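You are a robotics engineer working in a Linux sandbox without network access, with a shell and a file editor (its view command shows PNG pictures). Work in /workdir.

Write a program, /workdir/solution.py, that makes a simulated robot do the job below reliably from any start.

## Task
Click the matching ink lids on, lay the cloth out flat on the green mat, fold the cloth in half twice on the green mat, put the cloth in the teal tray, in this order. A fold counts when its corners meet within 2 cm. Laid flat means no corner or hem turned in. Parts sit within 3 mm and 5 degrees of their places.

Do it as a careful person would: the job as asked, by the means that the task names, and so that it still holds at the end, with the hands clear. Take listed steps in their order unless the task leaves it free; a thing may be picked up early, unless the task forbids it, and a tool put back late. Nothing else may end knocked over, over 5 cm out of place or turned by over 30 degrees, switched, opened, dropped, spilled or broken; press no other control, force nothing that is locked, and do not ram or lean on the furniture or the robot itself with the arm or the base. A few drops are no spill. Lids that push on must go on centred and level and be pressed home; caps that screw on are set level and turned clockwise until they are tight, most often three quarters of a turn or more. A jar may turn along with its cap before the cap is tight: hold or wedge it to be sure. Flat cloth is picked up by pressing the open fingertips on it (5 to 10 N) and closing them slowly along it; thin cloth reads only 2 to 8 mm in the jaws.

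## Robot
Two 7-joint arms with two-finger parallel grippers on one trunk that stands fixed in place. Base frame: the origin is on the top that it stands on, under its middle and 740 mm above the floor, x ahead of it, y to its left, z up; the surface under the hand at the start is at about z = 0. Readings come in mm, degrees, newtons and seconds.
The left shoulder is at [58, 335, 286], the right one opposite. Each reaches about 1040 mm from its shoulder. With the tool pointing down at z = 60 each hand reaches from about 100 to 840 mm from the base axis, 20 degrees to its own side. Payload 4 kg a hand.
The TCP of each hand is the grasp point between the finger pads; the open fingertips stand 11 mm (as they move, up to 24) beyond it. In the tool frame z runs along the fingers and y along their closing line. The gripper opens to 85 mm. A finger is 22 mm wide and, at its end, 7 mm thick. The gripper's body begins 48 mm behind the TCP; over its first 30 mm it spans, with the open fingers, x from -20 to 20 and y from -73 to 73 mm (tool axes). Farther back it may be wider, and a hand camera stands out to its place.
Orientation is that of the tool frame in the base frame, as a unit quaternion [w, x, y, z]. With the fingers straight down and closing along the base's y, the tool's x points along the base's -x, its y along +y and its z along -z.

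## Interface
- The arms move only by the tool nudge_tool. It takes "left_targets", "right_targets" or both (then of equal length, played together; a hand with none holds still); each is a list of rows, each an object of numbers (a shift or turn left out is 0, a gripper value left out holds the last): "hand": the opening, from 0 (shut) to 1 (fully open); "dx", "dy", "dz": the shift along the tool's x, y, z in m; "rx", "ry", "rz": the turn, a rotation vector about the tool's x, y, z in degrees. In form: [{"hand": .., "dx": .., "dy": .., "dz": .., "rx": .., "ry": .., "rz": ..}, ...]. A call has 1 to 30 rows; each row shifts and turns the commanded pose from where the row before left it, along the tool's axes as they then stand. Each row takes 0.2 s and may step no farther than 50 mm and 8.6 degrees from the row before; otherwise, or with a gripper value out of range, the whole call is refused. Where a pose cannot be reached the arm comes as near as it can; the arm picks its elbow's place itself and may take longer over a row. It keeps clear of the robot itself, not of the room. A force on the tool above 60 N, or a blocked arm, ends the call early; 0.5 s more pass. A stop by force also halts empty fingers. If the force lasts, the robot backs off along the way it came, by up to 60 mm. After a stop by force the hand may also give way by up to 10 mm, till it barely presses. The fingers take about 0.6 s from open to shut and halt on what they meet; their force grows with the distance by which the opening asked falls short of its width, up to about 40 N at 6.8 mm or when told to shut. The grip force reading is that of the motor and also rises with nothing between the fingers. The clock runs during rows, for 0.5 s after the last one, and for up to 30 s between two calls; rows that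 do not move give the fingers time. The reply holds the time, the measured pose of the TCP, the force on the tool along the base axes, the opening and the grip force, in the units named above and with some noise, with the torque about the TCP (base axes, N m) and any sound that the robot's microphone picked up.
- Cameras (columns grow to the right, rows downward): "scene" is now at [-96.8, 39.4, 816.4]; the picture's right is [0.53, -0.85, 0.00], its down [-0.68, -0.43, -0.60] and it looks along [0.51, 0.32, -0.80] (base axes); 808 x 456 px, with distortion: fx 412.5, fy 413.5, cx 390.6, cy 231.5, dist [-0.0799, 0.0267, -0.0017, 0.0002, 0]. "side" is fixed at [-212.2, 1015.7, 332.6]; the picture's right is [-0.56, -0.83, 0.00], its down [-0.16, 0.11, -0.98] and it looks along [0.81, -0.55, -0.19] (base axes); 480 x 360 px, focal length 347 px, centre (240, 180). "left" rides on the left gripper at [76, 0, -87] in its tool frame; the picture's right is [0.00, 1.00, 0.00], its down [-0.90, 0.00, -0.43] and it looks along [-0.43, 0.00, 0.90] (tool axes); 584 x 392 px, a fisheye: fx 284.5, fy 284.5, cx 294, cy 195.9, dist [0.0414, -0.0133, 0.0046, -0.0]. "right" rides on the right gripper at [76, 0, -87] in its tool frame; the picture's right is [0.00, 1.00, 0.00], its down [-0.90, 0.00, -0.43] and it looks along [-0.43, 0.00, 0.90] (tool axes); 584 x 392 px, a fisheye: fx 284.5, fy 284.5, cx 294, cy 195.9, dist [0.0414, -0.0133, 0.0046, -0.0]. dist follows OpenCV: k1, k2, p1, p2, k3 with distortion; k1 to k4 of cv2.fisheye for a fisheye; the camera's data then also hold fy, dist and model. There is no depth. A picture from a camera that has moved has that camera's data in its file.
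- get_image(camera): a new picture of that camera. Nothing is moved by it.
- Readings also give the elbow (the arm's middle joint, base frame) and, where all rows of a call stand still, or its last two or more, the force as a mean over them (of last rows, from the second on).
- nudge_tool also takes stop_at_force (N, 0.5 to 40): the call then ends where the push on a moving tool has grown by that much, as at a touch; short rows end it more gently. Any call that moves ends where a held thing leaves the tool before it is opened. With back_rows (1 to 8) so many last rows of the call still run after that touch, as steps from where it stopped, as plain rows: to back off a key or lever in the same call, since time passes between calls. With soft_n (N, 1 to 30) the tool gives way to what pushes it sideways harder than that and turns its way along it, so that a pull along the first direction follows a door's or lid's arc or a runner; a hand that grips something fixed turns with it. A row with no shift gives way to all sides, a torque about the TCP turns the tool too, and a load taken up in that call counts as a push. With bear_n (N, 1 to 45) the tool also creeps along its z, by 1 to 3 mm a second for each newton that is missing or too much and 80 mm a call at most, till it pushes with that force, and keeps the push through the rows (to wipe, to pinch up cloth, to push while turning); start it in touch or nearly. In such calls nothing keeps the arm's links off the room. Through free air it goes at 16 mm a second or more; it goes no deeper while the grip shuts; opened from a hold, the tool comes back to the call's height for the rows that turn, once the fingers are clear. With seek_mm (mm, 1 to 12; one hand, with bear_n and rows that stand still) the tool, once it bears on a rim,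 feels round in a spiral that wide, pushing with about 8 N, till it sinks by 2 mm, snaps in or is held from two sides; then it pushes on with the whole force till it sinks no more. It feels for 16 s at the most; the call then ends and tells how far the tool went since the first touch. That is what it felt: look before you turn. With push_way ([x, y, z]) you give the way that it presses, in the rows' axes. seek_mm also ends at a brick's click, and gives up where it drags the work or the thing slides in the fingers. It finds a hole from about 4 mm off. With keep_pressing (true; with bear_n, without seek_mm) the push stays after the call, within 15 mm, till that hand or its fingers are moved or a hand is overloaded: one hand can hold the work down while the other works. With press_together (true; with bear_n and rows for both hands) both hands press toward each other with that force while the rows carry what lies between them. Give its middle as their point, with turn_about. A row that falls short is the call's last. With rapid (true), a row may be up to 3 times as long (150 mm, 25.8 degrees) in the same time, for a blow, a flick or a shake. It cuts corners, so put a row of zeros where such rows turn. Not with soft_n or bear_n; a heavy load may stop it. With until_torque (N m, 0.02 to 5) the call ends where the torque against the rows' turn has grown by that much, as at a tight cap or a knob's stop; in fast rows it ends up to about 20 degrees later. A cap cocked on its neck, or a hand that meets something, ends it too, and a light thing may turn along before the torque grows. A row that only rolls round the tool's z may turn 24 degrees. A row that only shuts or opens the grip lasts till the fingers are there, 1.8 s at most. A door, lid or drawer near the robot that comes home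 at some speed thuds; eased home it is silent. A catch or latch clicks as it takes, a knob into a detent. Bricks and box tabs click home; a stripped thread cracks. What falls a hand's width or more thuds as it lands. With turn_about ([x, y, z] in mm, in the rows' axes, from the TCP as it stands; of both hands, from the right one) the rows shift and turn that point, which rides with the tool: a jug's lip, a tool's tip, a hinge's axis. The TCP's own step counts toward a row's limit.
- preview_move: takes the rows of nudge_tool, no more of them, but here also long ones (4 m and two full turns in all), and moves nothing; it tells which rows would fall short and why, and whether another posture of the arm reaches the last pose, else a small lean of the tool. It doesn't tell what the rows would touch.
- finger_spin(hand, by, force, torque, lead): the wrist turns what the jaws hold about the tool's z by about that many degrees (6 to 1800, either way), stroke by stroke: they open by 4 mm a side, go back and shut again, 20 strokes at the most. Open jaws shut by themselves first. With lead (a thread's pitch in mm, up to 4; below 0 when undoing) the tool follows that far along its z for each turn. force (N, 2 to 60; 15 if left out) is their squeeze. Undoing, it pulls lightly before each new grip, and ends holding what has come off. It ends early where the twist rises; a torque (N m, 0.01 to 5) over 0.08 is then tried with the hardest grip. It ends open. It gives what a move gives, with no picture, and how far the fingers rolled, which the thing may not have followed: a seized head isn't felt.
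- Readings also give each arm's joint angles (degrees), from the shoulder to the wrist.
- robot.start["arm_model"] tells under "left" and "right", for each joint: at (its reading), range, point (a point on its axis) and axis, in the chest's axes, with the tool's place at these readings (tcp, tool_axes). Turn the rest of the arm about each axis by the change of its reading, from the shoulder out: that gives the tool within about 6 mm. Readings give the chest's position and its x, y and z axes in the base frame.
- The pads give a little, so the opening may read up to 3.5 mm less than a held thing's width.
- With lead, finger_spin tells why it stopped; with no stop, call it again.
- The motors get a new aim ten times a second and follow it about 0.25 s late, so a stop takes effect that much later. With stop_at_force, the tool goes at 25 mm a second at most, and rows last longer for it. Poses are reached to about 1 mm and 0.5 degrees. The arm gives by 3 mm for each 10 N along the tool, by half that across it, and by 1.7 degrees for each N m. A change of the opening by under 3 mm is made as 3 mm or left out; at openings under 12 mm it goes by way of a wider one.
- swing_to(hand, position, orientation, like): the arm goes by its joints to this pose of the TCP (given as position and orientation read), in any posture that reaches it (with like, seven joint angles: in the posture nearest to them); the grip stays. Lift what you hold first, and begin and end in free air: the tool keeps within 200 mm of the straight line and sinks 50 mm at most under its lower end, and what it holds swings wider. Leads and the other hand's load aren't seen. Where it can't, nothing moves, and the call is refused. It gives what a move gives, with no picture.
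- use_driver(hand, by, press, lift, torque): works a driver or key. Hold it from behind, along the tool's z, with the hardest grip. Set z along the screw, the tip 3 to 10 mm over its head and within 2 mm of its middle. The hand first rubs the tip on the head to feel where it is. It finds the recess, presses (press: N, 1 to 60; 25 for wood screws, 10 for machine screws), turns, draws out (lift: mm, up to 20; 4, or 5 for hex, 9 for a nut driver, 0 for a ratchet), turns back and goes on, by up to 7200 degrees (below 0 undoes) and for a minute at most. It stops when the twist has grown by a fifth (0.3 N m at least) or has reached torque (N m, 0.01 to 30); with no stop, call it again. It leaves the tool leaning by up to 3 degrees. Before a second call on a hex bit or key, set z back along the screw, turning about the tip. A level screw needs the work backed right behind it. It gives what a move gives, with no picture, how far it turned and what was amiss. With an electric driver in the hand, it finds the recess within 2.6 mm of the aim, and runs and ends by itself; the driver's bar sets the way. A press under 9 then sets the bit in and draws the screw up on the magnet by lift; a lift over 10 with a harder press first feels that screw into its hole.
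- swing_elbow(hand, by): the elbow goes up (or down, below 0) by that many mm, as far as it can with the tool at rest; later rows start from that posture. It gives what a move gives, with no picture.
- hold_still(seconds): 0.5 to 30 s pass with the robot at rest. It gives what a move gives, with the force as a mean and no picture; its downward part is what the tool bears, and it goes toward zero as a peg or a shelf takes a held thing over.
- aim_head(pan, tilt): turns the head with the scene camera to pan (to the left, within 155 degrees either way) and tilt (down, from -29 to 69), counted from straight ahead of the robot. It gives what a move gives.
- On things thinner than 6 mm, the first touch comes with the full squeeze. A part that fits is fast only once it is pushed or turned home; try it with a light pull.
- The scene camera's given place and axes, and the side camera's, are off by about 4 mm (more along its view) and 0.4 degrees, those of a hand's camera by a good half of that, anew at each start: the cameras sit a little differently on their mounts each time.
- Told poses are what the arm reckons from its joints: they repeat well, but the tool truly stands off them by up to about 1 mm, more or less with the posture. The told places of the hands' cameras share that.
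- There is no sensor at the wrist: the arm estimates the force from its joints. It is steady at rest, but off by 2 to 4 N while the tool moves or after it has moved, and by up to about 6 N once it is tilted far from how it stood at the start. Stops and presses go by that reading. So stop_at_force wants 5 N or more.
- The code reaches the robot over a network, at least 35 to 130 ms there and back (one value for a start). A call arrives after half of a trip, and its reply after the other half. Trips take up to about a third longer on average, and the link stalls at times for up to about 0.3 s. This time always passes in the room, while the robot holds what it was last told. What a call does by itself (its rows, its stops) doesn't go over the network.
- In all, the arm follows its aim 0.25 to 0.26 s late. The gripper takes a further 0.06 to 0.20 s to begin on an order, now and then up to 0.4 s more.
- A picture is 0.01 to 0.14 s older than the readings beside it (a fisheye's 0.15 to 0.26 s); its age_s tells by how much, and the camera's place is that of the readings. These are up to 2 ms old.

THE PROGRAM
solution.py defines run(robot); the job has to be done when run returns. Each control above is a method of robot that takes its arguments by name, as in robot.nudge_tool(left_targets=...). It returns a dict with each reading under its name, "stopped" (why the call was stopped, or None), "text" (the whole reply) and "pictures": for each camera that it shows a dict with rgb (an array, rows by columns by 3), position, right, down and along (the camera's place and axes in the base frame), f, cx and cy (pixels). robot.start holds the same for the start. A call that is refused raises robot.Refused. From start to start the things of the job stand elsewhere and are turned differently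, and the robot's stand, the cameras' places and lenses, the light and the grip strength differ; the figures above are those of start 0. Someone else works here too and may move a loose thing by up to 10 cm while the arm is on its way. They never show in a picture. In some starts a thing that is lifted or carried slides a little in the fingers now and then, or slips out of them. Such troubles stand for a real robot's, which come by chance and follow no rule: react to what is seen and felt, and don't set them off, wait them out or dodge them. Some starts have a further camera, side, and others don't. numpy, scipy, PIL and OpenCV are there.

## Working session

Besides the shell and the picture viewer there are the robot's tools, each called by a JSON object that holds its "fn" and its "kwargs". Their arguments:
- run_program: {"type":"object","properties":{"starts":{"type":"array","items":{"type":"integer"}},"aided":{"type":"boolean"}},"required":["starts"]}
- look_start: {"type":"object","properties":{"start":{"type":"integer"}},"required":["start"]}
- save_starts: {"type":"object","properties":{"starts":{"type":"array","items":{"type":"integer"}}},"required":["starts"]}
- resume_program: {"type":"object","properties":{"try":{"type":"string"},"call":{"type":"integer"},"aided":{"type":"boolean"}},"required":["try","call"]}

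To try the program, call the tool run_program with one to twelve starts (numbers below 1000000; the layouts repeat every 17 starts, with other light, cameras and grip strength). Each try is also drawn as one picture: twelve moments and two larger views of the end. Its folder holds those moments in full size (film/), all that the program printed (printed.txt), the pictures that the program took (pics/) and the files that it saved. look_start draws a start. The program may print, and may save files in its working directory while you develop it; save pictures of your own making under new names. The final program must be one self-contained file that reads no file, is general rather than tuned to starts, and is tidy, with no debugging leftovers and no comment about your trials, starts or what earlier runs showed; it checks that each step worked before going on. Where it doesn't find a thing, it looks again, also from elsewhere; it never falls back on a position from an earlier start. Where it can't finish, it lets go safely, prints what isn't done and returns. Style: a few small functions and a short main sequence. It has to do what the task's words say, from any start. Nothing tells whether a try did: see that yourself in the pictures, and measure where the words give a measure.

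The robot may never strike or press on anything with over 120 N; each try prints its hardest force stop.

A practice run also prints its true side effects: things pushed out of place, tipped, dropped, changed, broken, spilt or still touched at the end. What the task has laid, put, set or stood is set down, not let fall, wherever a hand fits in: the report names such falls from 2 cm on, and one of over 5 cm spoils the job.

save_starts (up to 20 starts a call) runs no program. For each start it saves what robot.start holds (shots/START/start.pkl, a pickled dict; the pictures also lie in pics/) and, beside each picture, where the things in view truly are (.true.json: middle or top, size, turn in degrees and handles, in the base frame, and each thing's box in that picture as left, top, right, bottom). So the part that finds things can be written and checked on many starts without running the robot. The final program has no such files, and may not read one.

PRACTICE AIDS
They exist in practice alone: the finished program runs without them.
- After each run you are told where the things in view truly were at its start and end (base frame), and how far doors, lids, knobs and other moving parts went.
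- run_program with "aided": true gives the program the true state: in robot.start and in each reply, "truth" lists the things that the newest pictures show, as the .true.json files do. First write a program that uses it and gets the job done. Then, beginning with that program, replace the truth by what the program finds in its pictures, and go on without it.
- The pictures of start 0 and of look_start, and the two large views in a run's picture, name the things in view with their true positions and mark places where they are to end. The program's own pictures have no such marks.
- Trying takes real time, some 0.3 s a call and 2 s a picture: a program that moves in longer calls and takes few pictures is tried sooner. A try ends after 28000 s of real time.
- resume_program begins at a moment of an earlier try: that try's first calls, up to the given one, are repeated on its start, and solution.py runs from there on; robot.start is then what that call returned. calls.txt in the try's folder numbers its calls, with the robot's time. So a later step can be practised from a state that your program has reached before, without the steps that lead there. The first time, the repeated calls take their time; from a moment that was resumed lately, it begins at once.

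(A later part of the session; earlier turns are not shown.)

```bash
cd /workdir; bash dev/s.sh 128 2>&1 | cut -c1-900 | grep -A2 -E "start(47|51|56|53)" ; grep -n -A40 "STAGE PACKET" runs/128_start48/log.txt | cut -c1-220 | head -70; ls runs/128_start48/pics | tail -20
```

```text
== runs/128_start47

  LIDS(85) P[-1,0] g6.8/3.6 P[-1,0] g7.6/0.0 P[-1,0] g6.8/0.0 P[-1,0] g4.3/0.0 g2.4 TR rope308 g8.4 rope339 g2.4 rope342 g7.6 TR rope281 g3.6 TR rope310 g7.2/3.1 hem237 P[-1,0] g7.9/1.6 P[0,1] g5.2/6.8 s s s s b b s P[-1,0] g6.8/5.2 P[0,1] g9.2/5.5 s s s s b s FAILED time cap
--
== runs/128_start51

  LIDS(87) P[-1,0] g7.2/5.2 P[0,1] g2.4/4.8 s s s 
--
== runs/128_start53

  LIDS(84) P[-1,0] g8.7/8.4 P[0,1] g5.5/2.9 s s s s b b s Q P[0,1] g7.6/8.7 ![164] s 
--
== runs/128_start56

  LIDS(79) P[-1,0] g6.1/2.4 P[0,-1] g10.9/2.4 s s 
299:STAGE PACKET [[-69, -30, 4], [-67, -35, 5], [-66, -33, 13], [-69, -24, 3]] pairs [6.0, 8.0] all 13 open 0.3
300-[181] picture side [[578.0, 430.0, 4.0], [583.0, 428.0, 5.0], [582.0, 430.0, 13.0], [574.0, 434.0, 3.0]] 0.3 24.0
301-VERDICT beyond [8.2, 3.7] [11.5, 24.700000762939453]
302-VERDICT [138.5, 158.0] [143.2, 150.7, 140.4, 164.6] [4.7, -7.3, 1.9, 6.6] 5.7 -2.3 27.0 rumpled 0
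303-[182] t=359.5 l n=8 p=[721.8, 615.8, 341.6, 44.9, 22.2, 0.2] F=[-1.0, -0.2, -1.7] w=85.3 gf=0.0 r n=8 p=[329.4, -200.9, 244.1, 20.0, -0.0, -0.1] F=[-0.6, 0.5, 0.4] w=85.3 gf=0.0 
304-[183] picture left [[578.0, 430.0, 4.0], [583.0, 428.0, 5.0], [582.0, 430.0, 13.0], [574.0, 434.0, 3.0]] 0.3 24.0
305-   green [784.4, 781.9] 42.8 [207.9, 227.8]
306-[184] t=361.1 l n=4 p=[691.5, 697.0, 343.3, 42.7, 20.2, -0.1] F=[-1.7, 0.1, -1.6] w=85.3 gf=0.0 r n=4 p=[329.4, -200.6, 243.9, 20.0, -0.0, -0.1] F=[-0.9, 0.4, 0.0] w=85.3 gf=0.1 
307-[185] picture left [[578.0, 430.0, 4.0], [583.0, 428.0, 5.0], [582.0, 430.0, 13.0], [574.0, 434.0, 3.0]] 0.3 24.0
308-   green [784.4, 781.8] 43.0 [207.0, 227.3]
309-[186] ELBOW left [-48.2, 16.1, 62.3] [-34.6, -18.1, 70.2] [-43.2, 3.0, 66.7] [-31.6, 50.9, -16.8, 25.2, -160.4, -85.6, 162.2] _torque: [0.15, -0.02, 0.0] right_grip_width: 85.3 right_finger_force: 0.0 right_joint ang
310-[187] t=365.2 l n=9 p=[542.9, 486.7, 252.0, 44.7, 10.0, -0.1] F=[-1.2, 1.0, 0.2] w=85.3 gf=0.0 r n=9 p=[329.4, -200.7, 244.0, 20.0, -0.0, -0.1] F=[-0.9, 0.5, 0.0] w=85.3 gf=0.0 
311-[188] picture left [[578.0, 430.0, 4.0], [583.0, 428.0, 5.0], [582.0, 430.0, 13.0], [574.0, 434.0, 3.0]] 0.3 24.0
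312-   cloth [7.8, 34.7] 27 True [[-69.4, -34.7], [82.3, -39.1], [91.0, 102.0], [-71.3, 108.4]]
313-[189] t=368.3 l n=9 p=[594.5, 621.8, 143.0, -2.6, 0.9, -4.6] F=[0.5, 0.2, 1.0] w=46.3 gf=0.1 ['left hand out of reach, approached as far as the arm can: row 7 (row 7: joint 7 at its end (1 is at the shoulder); short 
314-   resync left [-4.7, -10.7, 79.5, 3.8, 0.9, 0.4]
315-[190] t=369.6 l n=22 p=[593.5, 622.7, 133.4, -2.0, 0.8, -4.5] F=[0.1, 0.0, 1.2] w=46.3 gf=0.0 ['left hand out of reach, approached as far as the arm can: row 3 (row 3: joint 7 at its end (1 is at the shoulder); short
316-   resync left [-5.7, -9.8, 95.9, 4.4, 0.8, 0.5]
317-[191] t=370.6 l n=17 p=[592.6, 624.6, 123.8, -2.0, 0.8, -4.6] F=[-1.7, 0.5, 0.1] w=46.3 gf=0.0 ['left hand out of reach, approached as far as the arm can: row 2 (row 2: joint 7 at its end (1 is at the shoulder); shor
318-   resync left [-6.6, -7.9, 102.3, 4.4, 0.8, 0.4]
319-NOTE [-1.7, 0.5, 0.1] [592.6, 624.6, 123.8, -2.0, 0.8, -4.6]
320-[192] t=372.0 l n=10 p=[592.6, 624.7, 117.9, -2.0, 0.5, -4.9] F=[-0.8, 0.0, -0.7] w=41.1 gf=0.0 ['left hand out of reach, approached as far as the arm can: row 1 (row 1: joint 7 at its end (1 is at the shoulder); sho
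321-   resync left [-4.6, 9.8, 91.2, 4.4, 0.5, 13.1]
322-[193] t=373.4 l n=2 p=[592.6, 624.8, 117.8, -2.0, 0.5, -4.9] F=[-0.8, 0.0, -0.7] w=0.0 gf=16.3 
323-[194] t=374.4 l n=2 p=[592.6, 624.8, 117.8, -2.0, 0.5, -4.9] F=[-0.8, 0.0, -0.7] w=0.0 gf=16.3 
324-GRIP 0.0
325-[195] t=375.7 l n=1 p=[592.7, 624.9, 119.6, -2.0, 0.5, -4.9] F=[-1.1, 0.2, -1.0] w=20.0 gf=0.0 
326-[196] t=376.6 l n=7 p=[591.2, 627.3, 122.0, -1.6, 0.5, -4.9] F=[-0.3, 0.0, -0.1] w=20.0 gf=0.0 ['left hand out of reach, approached as far as the arm can: row 1 (row 1: joint 7 at its end (1 is at the shoulder); shor
327-   resync left [-1.7, -5.4, -85.9, 0.5, -0.0, -0.0]
328-[197] ELBOW left [-81.6, 152.9, -44.2] [-35.2, -21.2, 175.7] [-81.6, 152.9, -44.2] [-54.3, 85.1, -108.0, 59.2, -90.0, -107.1, 175.2] _torque: [0.16, -0.03, 0.0] right_grip_width: 85.3 right_finger_force: 0.0 right_jo
329-[198] t=379.8 l n=8 p=[544.4, 510.6, 281.4, 45.0, 10.1, -0.3] F=[-1.6, 1.7, 0.1] w=84.8 gf=0.0 r n=8 p=[329.4, -200.7, 244.0, 20.0, -0.0, -0.1] F=[-0.9, 0.4, 0.0] w=85.3 gf=0.0 
330-[199] picture left [[578.0, 430.0, 4.0], [583.0, 428.0, 5.0], [582.0, 430.0, 13.0], [574.0, 434.0, 3.0]] 0.3 24.0
331-   cloth [7.2, 34.2] 27 True [[-69.8, -34.4], [81.9, -38.7], [89.5, 99.2], [-71.7, 106.7]]
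332-STAGE TRAY [[-69, -30, 4], [-67, -35, 5], [-66, -33, 13], [-69, -24, 3]] pairs [6.0, 8.0] all 13 open 0.3
333-[200] picture side [[578.0, 430.0, 4.0], [583.0, 428.0, 5.0], [582.0, 430.0, 13.0], [574.0, 434.0, 3.0]] 0.3 24.0
334-NOTE tray 295.5
335-NOTE size [-0.9, -2.0]
336-[201] ELBOW left [-106.7, 198.2, 65.0] [-121.4, -37.6, 197.8] [-133.8, 22.3, 190.9] [-36.5, 26.2, -29.1, 81.7, -160.5, -67.8, 139.6] _torque: [0.16, -0.02, 0.0] right_grip_width: 85.3 right_finger_force: 0.1 right_jo
337-[202] t=385.2 l n=7 p=[722.8, 616.6, 341.4, 45.3, 22.1, -0.1] F=[-1.3, 1.2, -0.5] w=84.8 gf=0.1 r n=7 p=[329.4, -200.7, 244.0, 20.0, -0.0, -0.1] F=[-0.8, 0.2, 0.0] w=85.3 gf=0.0 
338-[203] picture left [[578.0, 430.0, 4.0], [583.0, 428.0, 5.0], [582.0, 430.0, 13.0], [574.0, 434.0, 3.0]] 0.3 24.0
339-   green [783.5, 782.4] 42.9 [207.5, 228.0]
261_left.json
261_left.png
263_left.json
263_left.png
266_left.json
266_left.png
278_left.json
278_left.png
279_side.json
279_side.png
282_left.json
282_left.png
284_left.json
284_left.png
287_left.json
287_left.png
299_left.json
299_left.png
300_side.json
300_side.png
```

```bash
cd /workdir; cat dev/core.py
```

```text
import pickle  #DBG
import time  #DBG
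from itertools import combinations, product

import cv2
import numpy as np
from scipy import ndimage, optimize
from scipy.spatial.transform import Rotation

_log = open('log.txt', 'w')  #DBG
def log(*a): _log.write(' '.join(str(np.round(v, 1).tolist() if isinstance(v, (np.ndarray, float)) else v) for v in a) + '\n'); _log.flush()  #DBG

L, R = 'left', 'right'
SHOULDER = {L: np.array([58., 335., 286.]), R: np.array([58., -335., 286.])}
WRIST_BACK = 310            # from the TCP to the wrist, mm
UPPER_ARM, FOREARM = 420, 314
REACH = (256, 720)          # usable distance of the wrist from the shoulder, mm
FINGERTIP = 24              # how far the shut fingertips stand beyond the TCP, mm


class Trouble(Exception):
    """A step did not go as it should."""


# ---------------------------------------------------------------- geometry

def unit(v):
    return np.asarray(v, float) / np.linalg.norm(v)


def way(degrees):
    return np.array([np.cos(np.radians(degrees)), np.sin(np.radians(degrees))])


def heading(v):
    return np.degrees(np.arctan2(v[1], v[0]))


def wrap(angle, period=360):
    return (angle + period / 2) % period - period / 2


def gap(a, b):
    return np.linalg.norm(np.subtract(a, b), axis=-1)


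def outward(hand, xy):
    return heading(xy - SHOULDER[hand][:2])


def attitude(yaw, tilt, roll=0.0):
    """Fingers down with the camera on the side yaw; tilt leans the fingertips to that side, roll to its left."""
    return Rotation.from_euler('ZYX', [yaw, -tilt, 180 + roll], degrees=True)


def pose(xy, z, yaw, tilt=0.0, roll=0.0, beyond=FINGERTIP):
    """The pose (x, y, z, yaw, tilt, roll) whose point so far beyond the TCP lies at xy, z."""
    tcp = np.array([*xy, z]) - attitude(yaw, tilt, roll).apply([0, 0, beyond])
    return np.array([*tcp, yaw, tilt, roll])


def wrist(hand, p):
    """Where the wrist is in pose p, seen from the shoulder."""
    return p[:3] - attitude(*p[3:]).apply([0, 0, WRIST_BACK]) - SHOULDER[hand]


def elbow_circle(w):
    """The middle of the circle on which the elbow lies for a wrist at w, and the way to its top."""
    along = (w @ w + UPPER_ARM ** 2 - FOREARM ** 2) / (2 * w @ w) * w
    return along, unit([0, 0, 1] - w[2] * w / (w @ w)) * np.sqrt(max(UPPER_ARM ** 2 - along @ along, 1))


def reaches(hand, p):
    """Whether the arm can take pose p with its elbow up and its wrist not bent too far."""
    w = wrist(hand, p)
    bend = unit(w - sum(elbow_circle(w))) @ attitude(*p[3:]).apply([0, 0, 1])
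    return REACH[0] <= np.linalg.norm(w) <= REACH[1] and abs(wrap(p[3] - heading(w))) < 135 and bend > -0.2


def unwound(hand, p):
    """The same pose, its yaw counted so that the last joint stays within its range."""
    middle = heading(wrist(hand, p))
    return np.array([*p[:3], middle + wrap(p[3] - middle), *p[4:]])


def kept_in_reach(hand, p):
    """Pose p, shifted level towards or away from the shoulder if the arm can't get there."""
    w = wrist(hand, p)
    span = np.clip(np.linalg.norm(w), REACH[0] - 2, REACH[1] + 6)
    level = unit(w[:2]) * np.sqrt(max(span ** 2 - w[2] ** 2, 1))
    return p + np.r_[level - w[:2], 0, 0, 0, 0]


def row(a, b, opening):
    """The row of nudge_tool that leads from pose a to pose b."""
    back = attitude(*a[3:]).inv()
    values = [*back.apply((b - a)[:3]) / 1000, *(back * attitude(*b[3:])).as_rotvec(degrees=True)]
    step = dict(zip(('dx', 'dy', 'dz', 'rx', 'ry', 'rz'), map(float, values)))
    return step if opening is None else {**step, 'hand': float(opening) / 85}


# ---------------------------------------------------------------- the arms

class Arms:
    """The robot, with the poses that its hands were last told to take."""

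    def __init__(self, robot):
        self.robot = robot
        self.reading = robot.start
        self.aim = {hand: self.pose(hand) for hand in SHOULDER}
        self.heard = ''
        self.n = 0  #DBG
        self.truth = {t['name']: t for t in robot.start.get('truth', [])}  #DBG
        self.rng = np.random.default_rng(int(abs(robot.start['left_position'][0] * 1000 + robot.start['right_position'][2] * 10 + robot.start['left_position'][1] * 77)))  #DBG

    def pose(self, hand):
        w, x, y, z = self.reading[hand + '_orientation']
        yaw, pitch, roll = Rotation.from_quat([x, y, z, w]).as_euler('ZYX', degrees=True)
        return unwound(hand, np.array([*self.reading[hand + '_position'], yaw, -pitch, wrap(roll - 180)]))

    def tip(self, hand):
        p = self.pose(hand)
        return p[:3] + attitude(*p[3:]).apply([0, 0, FINGERTIP])

    def opening(self, hand):
        return self.reading[hand + '_grip_width']

    def squeeze(self, *hands):
        """Shut the fingers and wait till they have come to rest."""
        for _ in range(4):
            before = {hand: self.opening(hand) for hand in hands}
            self.nudge({hand: [{'hand': 0}] * 2 for hand in hands})
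            if all(self.opening(hand) > before[hand] - 2 for hand in hands):
                return

    def look(self, camera):
        reply = self.robot.get_image(camera=camera)  #DBG
        self.n += 1  #DBG
        self.truth.update({t['name']: t for t in reply.get('truth', [])})  #DBG
        c = self.truth.get('cloth', {})  #DBG
        log(f'[{self.n}] picture {camera}', c.get('own_corners'), c.get('lies_open'), c.get('top_z'))  #DBG
        pickle.dump((reply['pictures'][camera], self.truth, {k: v for k, v in self.reading.items() if k not in ('pictures', 'truth', 'arm_model')}), open(f'look{self.n:03d}_{camera}.pkl', 'wb'))  #DBG
        return reply['pictures'][camera]  #DBG
        return self.robot.get_image(camera=camera)['pictures'][camera]

    def nudge(self, rows, **options):
        self.reading = self.robot.nudge_tool(**{hand + '_targets': rows[hand] for hand in rows}, **options)
        self.heard += ''.join(line for line in self.reading['text'].splitlines() if line.startswith('heard'))
        self.n += 1  #DBG
        r = self.reading  #DBG
        if r['time_s'] > P.get('cap', 1e9): log('FAILED time cap'); raise SystemExit  #DBG
        log(f"[{self.n}] t={r['time_s']}", *[f"{h[0]} n={len(rows[h])} p={np.round(self.pose(h), 1).tolist()} F={r[h + '_force']} w={r[h + '_grip_width']} gf={r[h + '_finger_force']}" for h in rows], [l[:170] for l in r['text'].split('\n') if not l.startswith(('left_', 'right_', 'left joints', 'right joints', 'time_s', 'chest', 'head'))] or '')  #DBG

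    def move(self, *stages, step=45.0, **options):
        """Pass through the stages, each {hand: pose or (pose, opening)}; true if the hands arrived."""
        rows = {hand: [] for hand in stages[0]}
        for stage in stages:
            goals = {hand: goal if isinstance(goal, tuple) else (goal, None) for hand, goal in stage.items()}
            for poses in self._path({hand: unwound(hand, p) for hand, (p, _) in goals.items()}, step):
                for hand, p in poses.items():
                    rows[hand].append(row(self.aim[hand], p, goals[hand][1]))
                    self.aim[hand] = p
        for first in range(0, len(rows[hand]), 30):
            self.nudge({hand: rows[hand][first:first + 30] for hand in rows}, **options)
            if self.reading['stopped']:
                break
        astray = [hand for hand in rows if self.reading['stopped'] or self._astray(hand)]
        for hand in rows:
            if hand in astray or (self.tip(hand)[2] > 28 and gap(self.pose(hand)[:3], self.aim[hand][:3]) > 1.5):
                log('   resync', hand, self.pose(hand) - self.aim[hand])  #DBG
                self._resync(hand)
        return not astray

    def go(self, hand, *goals, **options):
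        return self.move(*({hand: goal} for goal in goals), **options)

    def halted(self, *stages, **options):
        """Move; true if something stopped the move."""
        self.move(*stages, **options)
        return bool(self.reading['stopped'])

    def insist(self, *stages, **options):
        """Move, and go on to the last stage if the move ended only because the cloth left a hand."""
        arrived = self.move(*stages, **options)
        for _ in range(2):
            if not arrived and 'left the tool' in (self.reading['stopped'] or ''):
                arrived = self.move(stages[-1], **options)
        return arrived

    def ease(self, hand):
        """Take the push off a hand that bears on something, leaving it where it is."""
        push = max(self.reading[hand + '_force'][2] - 3, 0)
        self._resync(hand)
        here = self.aim[hand]
        self.aim[hand] = here - [0, 0, 0.3 * push, 0, 0, 0]
        self.go(hand, here)
        self._resync(hand)

    def raise_elbows(self):
        """Bring back up an elbow that has swung out sideways, where it could meet the room."""
        for hand in SHOULDER:
            middle, top = elbow_circle(wrist(hand, self.pose(hand)))
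            elbow = self.reading[hand + '_elbow'] - SHOULDER[hand] - middle
            if unit(elbow) @ unit(top) < 0.9:
                self.reading = self.robot.swing_elbow(hand=hand, by=float(max(top[2] - elbow[2], 10)))
                self.n += 1  #DBG
                log(f'[{self.n}] ELBOW', hand, elbow, top, self.reading[hand + '_elbow'] - SHOULDER[hand] - middle, self.reading[hand + '_joint angles'], self.reading['text'][-300:].replace('\n', ' '))  #DBG

    def _resync(self, hand):
        """Take the measured place for the one last told; the angles, read less finely, only if they have changed."""
        now = self.pose(hand)
        turned = np.abs(now - self.aim[hand])[3:].max() > 1.3 or 'now the measured one' in self.reading['text']
        self.aim[hand] = now if turned else np.r_[now[:3], self.aim[hand][3:]]

    def _astray(self, hand):
        give = 3 + 1.5 * max(np.linalg.norm(self.reading[hand + '_force']) - 1, 0)
        return np.abs(self.pose(hand) - self.aim[hand]).max() > give

    def _path(self, goals, step):
        """Evenly spaced poses from the present aims to the goals, none too far from the one before."""
        for count in range(1, 400):
            path = [{hand: kept_in_reach(hand, self.aim[hand] + (goal - self.aim[hand]) * t)
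                     for hand, goal in goals.items()} for t in np.linspace(0, 1, count + 1)[1:]]
            moves = np.diff([[self.aim[hand] for hand in goals]] + [list(p.values()) for p in path], axis=0)
            if np.linalg.norm(moves[..., :3], axis=-1).max() <= step and np.linalg.norm(moves[..., 3:], axis=-1).max() <= 8:
                return path
        raise Trouble('no way to that pose')
```

```bash
cd /workdir; for s in 48 49 50 52 53 55 60 61 62 51 56; do echo == $s; grep -n -E "ELBOW|out of reach|STAGE|PEEK" runs/128_start$s/log.txt | cut -c1-170 | awk '/STAGE STRIP/{f=1} f' | head -14; done; head -3 runs/128_start48/calls.txt | cut -c1-400
```

```text
== 48
256:STAGE STRIP [[108, -153, 10], [-165, -154, 18], [-172, -155, 3], [104, -153, 3]] pairs [8.0, 16.0] all 280 open 0.5
273:STAGE STRIP [[-69, -28, 9], [-62, 249, 6], [-66, 238, -24], [-69, -24, 3]] pairs [7.0, 32.0] all 277 open 0.5
283:PEEK taken [[-69, -28, 9], [-63, 247, 17], [-59, 223, -17], [-69, -24, 3]] pairs [7.0, 41.0] all 275 open 0.5
286:PEEK over [[-69, -28, 6], [-52, -33, 14], [-57, 19, 29], [-69, -24, 3]] pairs [19.0, 52.0] all 54 open 0.3
290:PEEK left [[-69, -30, 4], [-60, -35, 10], [-64, -33, 24], [-69, -24, 3]] pairs [6.0, 15.0] all 23 open 0.3
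295:[178] ELBOW left [-81.2, 165.2, 151.7] [-58.8, -13.9, 231.2] [-70.2, 45.1, 223.9] [-25.5, 42.6, -20.1, 84.0, -163.7, -56.2, 136.4] torque: [0.11, 0.02, -0.02] right_g
299:STAGE PACKET [[-69, -30, 4], [-67, -35, 5], [-66, -33, 13], [-69, -24, 3]] pairs [6.0, 8.0] all 13 open 0.3
309:[186] ELBOW left [-48.2, 16.1, 62.3] [-34.6, -18.1, 70.2] [-43.2, 3.0, 66.7] [-31.6, 50.9, -16.8, 25.2, -160.4, -85.6, 162.2] _torque: [0.15, -0.02, 0.0] right_grip_w
313:[189] t=368.3 l n=9 p=[594.5, 621.8, 143.0, -2.6, 0.9, -4.6] F=[0.5, 0.2, 1.0] w=46.3 gf=0.1 ['left hand out of reach, approached as far as the arm can: row 7 (row 7:
315:[190] t=369.6 l n=22 p=[593.5, 622.7, 133.4, -2.0, 0.8, -4.5] F=[0.1, 0.0, 1.2] w=46.3 gf=0.0 ['left hand out of reach, approached as far as the arm can: row 3 (row 3
317:[191] t=370.6 l n=17 p=[592.6, 624.6, 123.8, -2.0, 0.8, -4.6] F=[-1.7, 0.5, 0.1] w=46.3 gf=0.0 ['left hand out of reach, approached as far as the arm can: row 2 (row 
320:[192] t=372.0 l n=10 p=[592.6, 624.7, 117.9, -2.0, 0.5, -4.9] F=[-0.8, 0.0, -0.7] w=41.1 gf=0.0 ['left hand out of reach, approached as far as the arm can: row 1 (row
326:[196] t=376.6 l n=7 p=[591.2, 627.3, 122.0, -1.6, 0.5, -4.9] F=[-0.3, 0.0, -0.1] w=20.0 gf=0.0 ['left hand out of reach, approached as far as the arm can: row 1 (row 
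328:[197] ELBOW left [-81.6, 152.9, -44.2] [-35.2, -21.2, 175.7] [-81.6, 152.9, -44.2] [-54.3, 85.1, -108.0, 59.2, -90.0, -107.1, 175.2] _torque: [0.16, -0.03, 0.0] right
== 49
328:STAGE STRIP [[117, -158, 4], [-160, -157, 5], [-164, -158, 3], [113, -157, 3]] pairs [4.0, 5.0] all 281 open 0.5
343:[185] ELBOW left [-63.8, 67.5, 49.0] [-16.8, -12.3, 103.7] [-29.7, 4.7, 102.2] [137.1, -64.7, 163.6, 34.9, 12.8, 96.4, 82.8] torque: [-0.04, 0.11, -0.07] right_grip_w
348:STAGE STRIP [[-72, -24, 5], [-55, 247, -14], [-64, 235, -27], [-71, -23, 3]] pairs [2.0, 20.0] all 273 open 0.5
359:PEEK taken [[-72, -24, 5], [-57, 245, -4], [-56, 241, -15], [-71, -23, 3]] pairs [2.0, 12.0] all 270 open 0.5
362:PEEK over [[-71, -25, 5], [-57, -24, 22], [-67, -9, 27], [-71, -24, 3]] pairs [2.0, 19.0] all 28 open 0.3
367:PEEK left [[-71, -25, 5], [-61, -28, 13], [-64, -16, 25], [-71, -24, 3]] pairs [2.0, 18.0] all 25 open 0.3
373:[202] ELBOW left [-56.8, 192.9, 101.4] [-53.8, -8.4, 218.8] [-58.7, 37.9, 214.4] [157.5, -44.7, 160.7, 79.4, -164.3, -58.2, 136.0] _torque: [0.09, 0.05, -0.09] right_
377:STAGE PACKET [[-71, -25, 5], [-62, -28, 13], [-66, -18, 23], [-71, -24, 3]] pairs [2.0, 15.0] all 22 open 0.3
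385:[208] ELBOW left [-54.3, 39.4, 80.5] [-48.1, -12.0, 90.6] [-54.4, 27.4, 85.5] [154.5, -48.4, 148.5, 35.4, -142.3, -80.4, 142.7] t_torque: [0.11, 0.08, -0.1] right_gri
389:[211] ELBOW left [-49.9, 30.7, 72.7] [-41.6, -12.8, 80.8] [-48.9, 17.8, 77.6] [153.2, -50.1, 151.6, 31.3, -144.9, -81.1, 146.0] _torque: [0.04, 0.15, -0.08] right_gri
393:[214] t=415.4 l n=9 p=[625.7, 593.0, 138.4, -2.9, 0.9, -4.9] F=[0.6, -0.3, 2.4] w=46.0 gf=0.1 ['left hand out of reach, approached as far as the arm can: row 7 (row 7
395:[215] t=417.4 l n=21 p=[624.8, 596.5, 113.8, -3.0, 0.7, -4.9] F=[1.6, 1.0, 1.4] w=46.0 gf=0.1 ['left hand out of reach, approached as far as the arm can: row 6 (row 6
397:[216] t=418.8 l n=14 p=[623.5, 598.9, 92.7, -2.6, 0.3, -5.0] F=[1.2, 0.8, 1.8] w=46.0 gf=0.1 ['left hand out of reach, approached as far as the arm can: row 4 (row 4:
400:[217] t=420.1 l n=9 p=[622.7, 599.5, 80.0, -2.6, 0.3, -5.0] F=[0.7, 0.6, 1.3] w=40.8 gf=0.0 ['left hand out of reach, approached as far as the arm can: row 1 (row 1: 
== 50
337:STAGE STRIP [[115, -147, 12], [-160, -146, 16], [-164, -150, 3], [112, -153, 3]] pairs [11.0, 14.0] all 279 open 0.5
356:STAGE STRIP [[-50, -30, 11], [-54, 245, 6], [-58, 240, -17], [-57, -29, 3]] pairs [11.0, 24.0] all 276 open 0.5
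366:PEEK taken [[-50, -30, 12], [-54, 245, 10], [-56, 248, -4], [-57, -29, 3]] pairs [12.0, 15.0] all 279 open 0.5
369:PEEK over [[-52, -31, 7], [-50, -29, 18], [-57, -27, 28], [-57, -29, 3]] pairs [7.0, 12.0] all 25 open 0.3
373:PEEK left [[-52, -31, 5], [-56, -33, 6], [-61, -30, 11], [-57, -29, 3]] pairs [6.0, 8.0] all 10 open 0.3
378:[213] ELBOW left [-4.6, -122.7, 171.2] [-46.0, -13.4, 203.0] [-28.6, -64.0, 197.2] [-6.2, 47.7, 20.9, 72.2, -17.1, 62.6, -16.6] orque: [0.0, -0.08, -0.04] right_grip_
382:STAGE PACKET [[-52, -31, 5], [-57, -33, 5], [-61, -30, 10], [-57, -29, 3]] pairs [6.0, 7.0] all 10 open 0.3
413:STAGE TRAY [[264, 88, 7], [261, 93, 8], [264, 95, 12], [267, 92, 5]] pairs [5.0, 6.0] all 8 open 0.3
436:STAGE DONE 462.1
== 52
265:STAGE STRIP [[117, -156, 4], [-157, -158, 4], [-165, -157, 3], [111, -155, 3]] pairs [6.0, 9.0] all 283 open 0.5
280:[159] ELBOW left [-22.3, 13.0, 47.1] [-8.5, -6.3, 52.6] [-14.6, 0.9, 51.0] [-38.0, 71.7, -6.7, 16.8, 5.4, 105.4, 84.6] orque: [-0.11, 0.23, -0.18] right_grip_width: 8
285:STAGE STRIP [[-57, -40, 4], [-65, 233, -3], [-66, 235, -13], [-57, -35, 3]] pairs [4.0, 10.0] all 276 open 0.5
296:PEEK taken [[-57, -40, 4], [-65, 233, -2], [-65, 240, -7], [-57, -35, 3]] pairs [4.0, 9.0] all 280 open 0.5
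299:PEEK over [[-56, -40, 4], [-49, -33, 21], [-47, -22, 38], [-57, -35, 3]] pairs [5.0, 20.0] all 40 open 0.3
304:PEEK left [[-57, -41, 4], [-49, -40, 13], [-52, -42, 18], [-57, -35, 3]] pairs [6.0, 6.0] all 17 open 0.3
309:[176] ELBOW left [-52.1, 148.8, 101.3] [-40.5, -7.7, 182.8] [-47.2, 36.6, 178.4] [-18.5, 51.9, -16.1, 63.2, -165.6, -66.8, 134.6] torque: [0.06, 0.17, -0.05] right_gr
313:STAGE PACKET [[-57, -41, 4], [-49, -40, 13], [-52, -42, 17], [-57, -35, 3]] pairs [6.0, 5.0] all 16 open 0.3
327:[186] t=348.4 l n=9 p=[662.0, 608.3, 150.4, 4.4, 1.3, -3.8] F=[-1.0, -2.0, 2.2] w=46.5 gf=0.1 ['left hand out of reach, approached as far as the arm can: row 7 (row 7
329:[187] t=349.6 l n=23 p=[661.1, 609.6, 144.1, 4.4, 1.3, -3.7] F=[-0.7, -2.3, 1.8] w=46.5 gf=0.0 ['left hand out of reach, approached as far as the arm can: row 2 (row 
331:[188] t=350.5 l n=18 p=[661.0, 610.7, 136.1, 4.9, 1.0, -3.9] F=[-0.2, -0.9, 1.8] w=46.5 gf=0.1 ['left hand out of reach, approached as far as the arm can: row 2 (row 
334:[189] t=351.3 l n=10 p=[659.9, 612.4, 130.5, 4.9, 1.1, -3.9] F=[-0.6, 0.0, 1.6] w=41.2 gf=0.0 ['left hand out of reach, approached as far as the arm can: row 1 (row 1
340:[193] t=355.7 l n=7 p=[659.6, 614.7, 134.3, 4.8, 1.2, -4.3] F=[-0.1, -1.2, 0.5] w=20.0 gf=0.0 ['left hand out of reach, approached as far as the arm can: row 1 (row 1
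342:[194] ELBOW left [-53.9, 116.8, -23.8] [-26.9, -13.7, 127.8] [-53.9, 116.8, -23.8] [-44.0, 81.6, -103.6, 42.0, -89.9, -103.8, 175.7] torque: [0.09, 0.18, -0.05] right
== 53
377:STAGE STRIP [[-162, -153, 4], [-160, -148, 3], [151, -150, 5], [154, -150, 6]] pairs [5.0, 3.0] all 316 open 0.5
391:[209] ELBOW left [-24.8, 17.0, 35.5] [-7.3, -6.3, 49.0] [-17.0, 4.7, 44.3] [-42.6, 73.0, -13.8, 15.0, 12.8, 105.7, 88.0]  0.13, 0.05] right_grip_width: 85.1 right_fin
395:STAGE STRIP [[-35, 236, -7], [-32, 224, -13], [-13, -77, 5], [-15, -77, 7]] pairs [14.0, 2.0] all 314 open 0.5
405:PEEK taken [[-36, 237, 0], [-31, 231, -8], [-13, -77, 5], [-15, -77, 7]] pairs [11.0, 2.0] all 315 open 0.5
409:PEEK over [[-12, -77, 18], [-8, -50, 37], [-13, -77, 3], [-16, -78, 5]] pairs [33.0, 3.0] all 44 open 0.3
414:PEEK left [[-12, -83, 8], [-13, -69, 19], [-14, -78, 3], [-15, -80, 5]] pairs [17.0, 3.0] all 18 open 0.3
419:[227] ELBOW left [-4.8, -94.6, 133.5] [-32.8, -8.3, 157.5] [-16.6, -59.8, 149.7] [-5.2, 56.2, 24.3, 54.3, -20.7, 73.5, -23.2] , 0.2, 0.03] right_grip_width: 85.1 righ
424:STAGE PACKET [[-12, -83, 8], [-14, -69, 19], [-14, -78, 3], [-15, -80, 5]] pairs [17.0, 3.0] all 18 open 0.3
454:STAGE TRAY [[273, 130, 11], [282, 125, 22], [272, 134, 5], [271, 134, 7]] pairs [15.0, 2.0] all 22 open 0.2
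489:[270] ELBOW left [-32.5, -40.9, 69.6] [-32.5, 2.8, 72.4] [-34.7, -30.8, 73.3] [10.8, 54.3, 28.3, 28.5, -14.9, 91.2, -41.5]  0.22, 0.02] right_grip_width: 85.1 right_f
497:STAGE TRAY [[273, 130, 11], [282, 125, 22], [272, 134, 5], [271, 134, 7]] pairs [15.0, 2.0] all 22 open 0.2
530:[297] ELBOW left [-33.4, -44.7, 67.9] [-32.4, 2.9, 71.8] [-34.2, -31.6, 72.8] [11.1, 54.3, 29.0, 28.6, -15.2, 91.3, -41.3]  0.21, 0.01] right_grip_width: 85.1 right_f
538:STAGE TRAY [[273, 130, 11], [282, 125, 22], [272, 134, 5], [271, 134, 7]] pairs [15.0, 2.0] all 22 open 0.2
566:[320] ELBOW left [-70.2, -113.2, 166.6] [-103.1, -24.7, 182.5] [-85.5, -82.3, 177.6] [2.6, 30.8, 29.3, 73.7, -11.3, 69.9, -19.6]  0.23, 0.01] right_grip_width: 85.1 r
== 55
360:STAGE STRIP [[113, -156, 4], [-165, -155, 3], [-167, -153, 3], [109, -156, 3]] pairs [4.0, 3.0] all 280 open 0.5
374:[212] ELBOW left [-35.2, 35.7, 30.0] [-9.3, -6.9, 58.4] [-20.1, 7.6, 53.9] [137.5, -71.6, 155.1, 19.6, 22.1, 104.2, 83.4] orque: [-0.35, -0.09, 0.04] right_grip_width
379:STAGE STRIP [[-65, -38, 5], [-68, 236, -8], [-67, 237, -11], [-64, -36, 3]] pairs [3.0, 3.0] all 276 open 0.5
389:PEEK taken [[-65, -38, 5], [-67, 238, -3], [-68, 239, -6], [-64, -36, 3]] pairs [3.0, 3.0] all 277 open 0.5
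392:PEEK over [[-65, -38, 5], [-59, -34, 22], [-62, -36, 25], [-65, -37, 3]] pairs [2.0, 4.0] all 22 open 0.3
396:PEEK left [[-65, -40, 5], [-60, -42, 15], [-64, -39, 14], [-65, -37, 3]] pairs [3.0, 5.0] all 14 open 0.3
401:[229] ELBOW left [-35.6, 188.6, -8.1] [-41.9, -8.1, 187.0] [-49.6, 41.8, 181.9] [156.2, -51.3, 158.4, 66.1, -161.6, -65.5, 136.2] orque: [-0.39, -0.29, 0.14] right_gr
405:STAGE PACKET [[-65, -40, 5], [-61, -41, 14], [-65, -38, 13], [-65, -37, 3]] pairs [3.0, 5.0] all 13 open 0.3
412:[235] ELBOW left [-37.9, 30.3, 56.5] [-31.9, -8.5, 63.7] [-38.0, 18.3, 62.4] [156.5, -53.4, 150.1, 25.5, -141.3, -82.1, 146.4] orque: [-0.41, -0.29, 0.12] right_grip_
416:[238] ELBOW left [-46.5, 30.9, 64.3] [-36.8, -13.4, 74.8] [-47.4, 30.0, 65.1] [148.5, -53.0, 140.0, 29.2, -135.6, -80.2, 151.5] torque: [-0.44, -0.3, 0.14] right_grip
420:[241] t=450.8 l n=9 p=[662.4, 601.2, 153.7, 3.7, 2.2, -4.2] F=[2.5, 1.1, 0.8] w=46.0 gf=0.2 ['left hand out of reach, approached as far as the arm can: row 6 (row 6: 
422:[242] t=451.9 l n=24 p=[661.3, 603.9, 148.1, 3.7, 1.6, -4.2] F=[1.5, 1.7, 1.7] w=46.0 gf=0.1 ['left hand out of reach, approached as far as the arm can: row 2 (row 2:
424:[243] t=454.5 l n=19 p=[655.1, 618.1, 101.4, 4.2, 1.3, -4.8] F=[0.6, 0.5, 0.3] w=46.0 gf=0.1 ['left hand out of reach, approached as far as the arm can: row 10 (row 1
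427:[244] t=455.8 l n=9 p=[654.5, 616.8, 99.5, 4.2, 1.3, -4.8] F=[2.0, 2.0, 0.2] w=40.8 gf=0.1 ['left hand out of reach, approached as far as the arm can: row 1 (row 1: j
== 60
299:STAGE STRIP [[113, -154, 5], [-161, -154, 4], [-166, -152, 3], [110, -153, 3]] pairs [4.0, 5.0] all 279 open 0.5
314:[179] ELBOW left [-26.2, 18.6, 44.9] [-9.0, -6.6, 56.2] [-20.3, 11.5, 48.0] [-39.4, 72.4, -20.1, 16.9, 17.8, 104.4, 82.5] torque: [-0.25, 0.05, -0.12] right_grip_widt
319:STAGE STRIP [[-62, -36, 5], [-62, 238, 0], [-61, 238, -11], [-60, -35, 3]] pairs [3.0, 11.0] all 274 open 0.5
330:PEEK taken [[-62, -36, 5], [-60, 235, 1], [-59, 238, -2], [-60, -35, 3]] pairs [3.0, 4.0] all 274 open 0.5
333:PEEK over [[-62, -36, 5], [-56, -29, 16], [-59, -26, 18], [-60, -35, 3]] pairs [3.0, 4.0] all 17 open 0.3
338:PEEK left [[-61, -42, 5], [-58, -37, 8], [-61, -31, 8], [-60, -36, 3]] pairs [7.0, 6.0] all 12 open 0.3
343:[196] ELBOW left [-7.8, -122.4, 150.3] [-41.3, -8.4, 185.6] [-27.0, -64.5, 179.3] [-1.3, 51.1, 23.2, 65.4, -19.3, 66.9, -20.8] t_torque: [-0.15, 0.0, 0.03] right_grip
347:STAGE PACKET [[-61, -42, 5], [-59, -36, 7], [-61, -31, 8], [-60, -36, 3]] pairs [7.0, 5.0] all 12 open 0.3
377:STAGE TRAY [[214, 51, 23], [216, 52, 24], [218, 55, 22], [214, 54, 14]] pairs [2.0, 9.0] all 10 open 0.3
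398:STAGE DONE 423.1
== 61
261:STAGE STRIP [[115, -156, 4], [-158, -156, 3], [-164, -151, 3], [110, -153, 3]] pairs [5.0, 7.0] all 279 open 0.5
277:[169] ELBOW left [-26.0, 16.7, 50.4] [-9.4, -6.9, 58.8] [-24.0, 14.7, 52.5] [-40.1, 71.9, -23.0, 18.7, 20.2, 104.4, 81.5] rque: [-0.07, -0.16, -0.04] right_grip_width
283:STAGE STRIP [[-62, -39, 4], [-66, 233, -8], [-65, 231, -14], [-59, -37, 3]] pairs [3.0, 6.0] all 272 open 0.5
294:PEEK taken [[-62, -39, 4], [-66, 233, -1], [-63, 234, -6], [-59, -37, 3]] pairs [3.0, 6.0] all 273 open 0.5
297:PEEK over [[-62, -40, 5], [-57, -32, 17], [-57, -19, 30], [-59, -37, 3]] pairs [4.0, 18.0] all 33 open 0.3
302:PEEK left [[-62, -40, 5], [-60, -35, 12], [-59, -30, 15], [-59, -37, 3]] pairs [4.0, 5.0] all 14 open 0.3
307:[186] ELBOW left [-6.0, -130.6, 143.6] [-41.8, -8.0, 186.1] [-30.0, -54.6, 181.4] [-2.3, 50.6, 19.7, 65.5, -16.2, 66.3, -24.9] orque: [0.02, -0.05, -0.03] right_grip_
311:STAGE PACKET [[-62, -40, 5], [-60, -35, 12], [-59, -30, 15], [-59, -37, 3]] pairs [4.0, 6.0] all 14 open 0.3
342:STAGE TRAY [[218, 54, 7], [223, 54, 15], [229, 54, 17], [220, 54, 5]] pairs [3.0, 7.0] all 15 open 0.3
364:STAGE DONE 370.4
== 62
338:STAGE STRIP [[119, -154, 9], [-157, -156, 7], [-159, -155, 6], [117, -152, 7]] pairs [4.0, 2.0] all 278 open 0.5
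354:[193] ELBOW left [-65.9, 69.3, 51.9] [-17.7, -13.0, 107.4] [-30.8, 4.5, 105.9] [136.8, -63.8, 164.0, 36.4, 12.5, 95.5, 82.5] orque: [-0.06, -0.05, 0.18] right_grip_wi
358:STAGE STRIP [[-59, -28, 10], [-56, 243, -13], [-58, 238, -19], [-58, -25, 8]] pairs [4.0, 8.0] all 272 open 0.5
369:PEEK taken [[-59, -28, 10], [-55, 245, -3], [-54, 247, -7], [-57, -26, 8]] pairs [4.0, 5.0] all 276 open 0.5
372:PEEK over [[-59, -28, 10], [-48, -17, 24], [-51, -16, 31], [-57, -26, 8]] pairs [4.0, 8.0] all 26 open 0.3
377:PEEK left [[-59, -28, 8], [-50, -25, 15], [-56, -22, 15], [-59, -26, 6]] pairs [3.0, 6.0] all 12 open 0.3
383:[210] ELBOW left [-57.8, 189.5, 99.5] [-52.2, -8.8, 214.9] [-58.9, 46.7, 208.6] [155.5, -45.9, 157.6, 77.9, -161.1, -59.5, 133.0] _torque: [0.21, 0.27, 0.19] right_gr
388:STAGE PACKET [[-59, -28, 7], [-51, -25, 15], [-57, -21, 15], [-59, -26, 5]] pairs [3.0, 7.0] all 13 open 0.3
396:[216] ELBOW left [-55.6, 38.5, 82.7] [-49.1, -12.4, 92.4] [-55.7, 19.5, 90.5] [155.6, -47.6, 153.8, 36.0, -146.8, -79.3, 143.7] _torque: [0.18, 0.28, 0.19] right_grip
400:[219] ELBOW left [-57.7, 30.0, 84.4] [-47.6, -15.9, 92.0] [-55.6, 13.0, 90.3] [151.7, -47.7, 154.8, 35.7, -148.8, -78.2, 148.1] _torque: [0.22, 0.28, 0.19] right_grip
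405:[222] t=418.9 l n=9 p=[628.5, 597.1, 138.8, -2.0, 0.8, -4.7] F=[1.3, 0.2, -0.8] w=46.4 gf=0.1 ['left hand out of reach, approached as far as the arm can: row 7 (row 7
407:[223] t=420.3 l n=21 p=[628.4, 598.3, 124.0, -2.0, 0.8, -4.6] F=[-0.6, -1.3, 0.0] w=46.4 gf=0.1 ['left hand out of reach, approached as far as the arm can: row 4 (row
409:[224] t=421.6 l n=15 p=[627.6, 599.6, 109.9, -2.1, 0.2, -4.9] F=[1.0, 0.0, 1.6] w=46.4 gf=0.1 ['left hand out of reach, approached as far as the arm can: row 3 (row 3
412:[225] t=422.9 l n=9 p=[626.9, 601.3, 98.2, -2.0, 0.6, -5.3] F=[-0.2, 0.5, 0.1] w=41.2 gf=0.0 ['left hand out of reach, approached as far as the arm can: row 1 (row 1:
== 51
256:STAGE STRIP [[112, -161, 6], [-164, -158, 14], [-168, -161, 6], [107, -159, 5]] pairs [5.0, 9.0] all 280 open 0.5
273:STAGE STRIP [[-48, -27, 8], [-50, 248, 2], [-68, 243, -12], [-49, -29, 7]] pairs [2.0, 23.0] all 277 open 0.5
283:PEEK taken [[-48, -27, 8], [-53, 245, 5], [-67, 245, 2], [-49, -29, 7]] pairs [2.0, 14.0] all 275 open 0.5
286:PEEK over [[-48, -28, 8], [-25, -31, 25], [-43, -28, 37], [-49, -29, 6]] pairs [2.0, 22.0] all 32 open 0.2
290:PEEK left [[-49, -28, 7], [-26, -43, 4], [-42, -40, 6], [-49, -29, 5]] pairs [2.0, 17.0] all 28 open 0.3
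295:[174] ELBOW left [-54.0, 147.2, 97.1] [-39.6, -8.5, 179.7] [-47.3, 36.1, 174.1] [-19.9, 52.5, -16.3, 61.9, -165.9, -67.0, 134.5] orque: [-0.29, 0.23, -0.1] right_grip
299:STAGE PACKET [[-49, -28, 7], [-28, -43, 5], [-43, -40, 6], [-49, -29, 5]] pairs [2.0, 16.0] all 26 open 0.3
303:STAGE REJECTED
318:[187] ELBOW left [-57.7, 104.6, 117.9] [-43.7, -10.1, 161.1] [-57.8, 89.9, 128.8] [-29.4, 57.1, -42.7, 55.1, -144.2, -78.5, 173.5] torque: [-0.3, 0.24, -0.1] right_gr
337:[198] ELBOW left [-21.0, 190.6, -73.8] [-57.7, -13.0, 197.6] [-21.0, 190.6, -73.8] [-38.6, 86.6, -116.1, 69.6, -83.4, -115.6, 175.4] orque: [-0.32, 0.27, -0.1] right_
350:[206] t=409.0 l n=12 p=[678.5, 412.5, 324.8, -20.4, 12.0, 0.1] F=[-0.4, 2.1, 0.0] w=2.4 gf=22.5 ['left hand out of reach, approached as far as the arm can: row 7 (row
353:PEEK shaken [[-153, -25, 3], [-38, -134, 29], [-59, -69, 300], [-85, -81, 69]] pairs [160.0, 233.0] all 315 open 0.2
361:[214] ELBOW left [164.6, 182.2, 28.7] [-50.9, 48.3, 234.0] [-3.4, 92.2, 228.8] [30.1, 39.3, -21.6, 87.4, -163.6, -56.3, 138.4] rque: [-0.32, 0.29, -0.11] right_grip_w
380:PEEK hang [[-147, 62, 328], [-342, 48, 172], [-583, 53, 337], [-399, 65, 170]] pairs [250.0, 249.0] all 436 open 0.1
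== 56
240:STAGE STRIP [[115, -158, 8], [-158, -156, 5], [-163, -158, 3], [114, -156, 3]] pairs [5.0, 5.0] all 278 open 0.5
258:STAGE STRIP [[-47, -32, 9], [-49, 240, -1], [-70, 237, -9], [-49, -37, 3]] pairs [8.0, 22.0] all 277 open 0.5
270:STAGE STRIP [[-47, -30, 9], [-66, 241, -3], [-84, 234, -10], [-49, -35, 3]] pairs [9.0, 21.0] all 277 open 0.5
280:PEEK taken [[-47, -30, 9], [-69, 241, 1], [-83, 239, 0], [-49, -35, 3]] pairs [9.0, 15.0] all 277 open 0.5
283:PEEK over [[-47, -31, 9], [-36, -28, 32], [-49, -33, 32], [-49, -35, 3]] pairs [8.0, 14.0] all 33 open 0.2
288:PEEK left [[-48, -31, 9], [-35, -42, 16], [-50, -39, 11], [-49, -35, 3]] pairs [7.0, 17.0] all 21 open 0.3
293:[172] ELBOW left [-53.2, 149.3, 95.8] [-39.5, -8.2, 180.9] [-46.4, 31.3, 176.9] [-18.7, 52.2, -14.5, 62.4, -167.4, -66.4, 132.6] rque: [-0.05, 0.13, -0.03] right_grip
297:STAGE PACKET [[-48, -31, 8], [-35, -42, 14], [-51, -40, 10], [-49, -35, 3]] pairs [7.0, 17.0] all 20 open 0.3
301:STAGE REJECTED
314:[183] t=333.6 l n=11 p=[763.7, 372.4, 421.4, -11.9, 26.9, -0.2] F=[2.6, -1.2, -0.1] w=2.4 gf=3.4 ['left hand out of reach, approached as far as the arm can: row 10 (r
317:PEEK shaken [[22, -175, 26], [-96, -107, 132], [-38, -161, 392], [-66, -91, 171]] pairs [172.0, 233.0] all 371 open 0.1
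326:[192] ELBOW left [168.4, 182.1, 19.7] [-51.4, 49.1, 235.7] [-6.6, 89.1, 230.6] [31.2, 38.8, -20.1, 88.1, -164.6, -55.7, 138.9] rque: [-0.12, 0.04, -0.03] right_grip_w
344:PEEK hang [[-157, 42, 343], [-366, 62, 184], [-590, 52, 330], [-397, 64, 160]] pairs [263.0, 258.0] all 434 open 0.1
379:PEEK hang [[-159, -46, 63], [-202, -290, 106], [-211, -276, 323], [-202, -43, 309]] pairs [250.0, 218.0] all 351 open 0.2
1 5.3 s nudge_tool
2 5.4 s get_image
3 7.1 s nudge_tool
```

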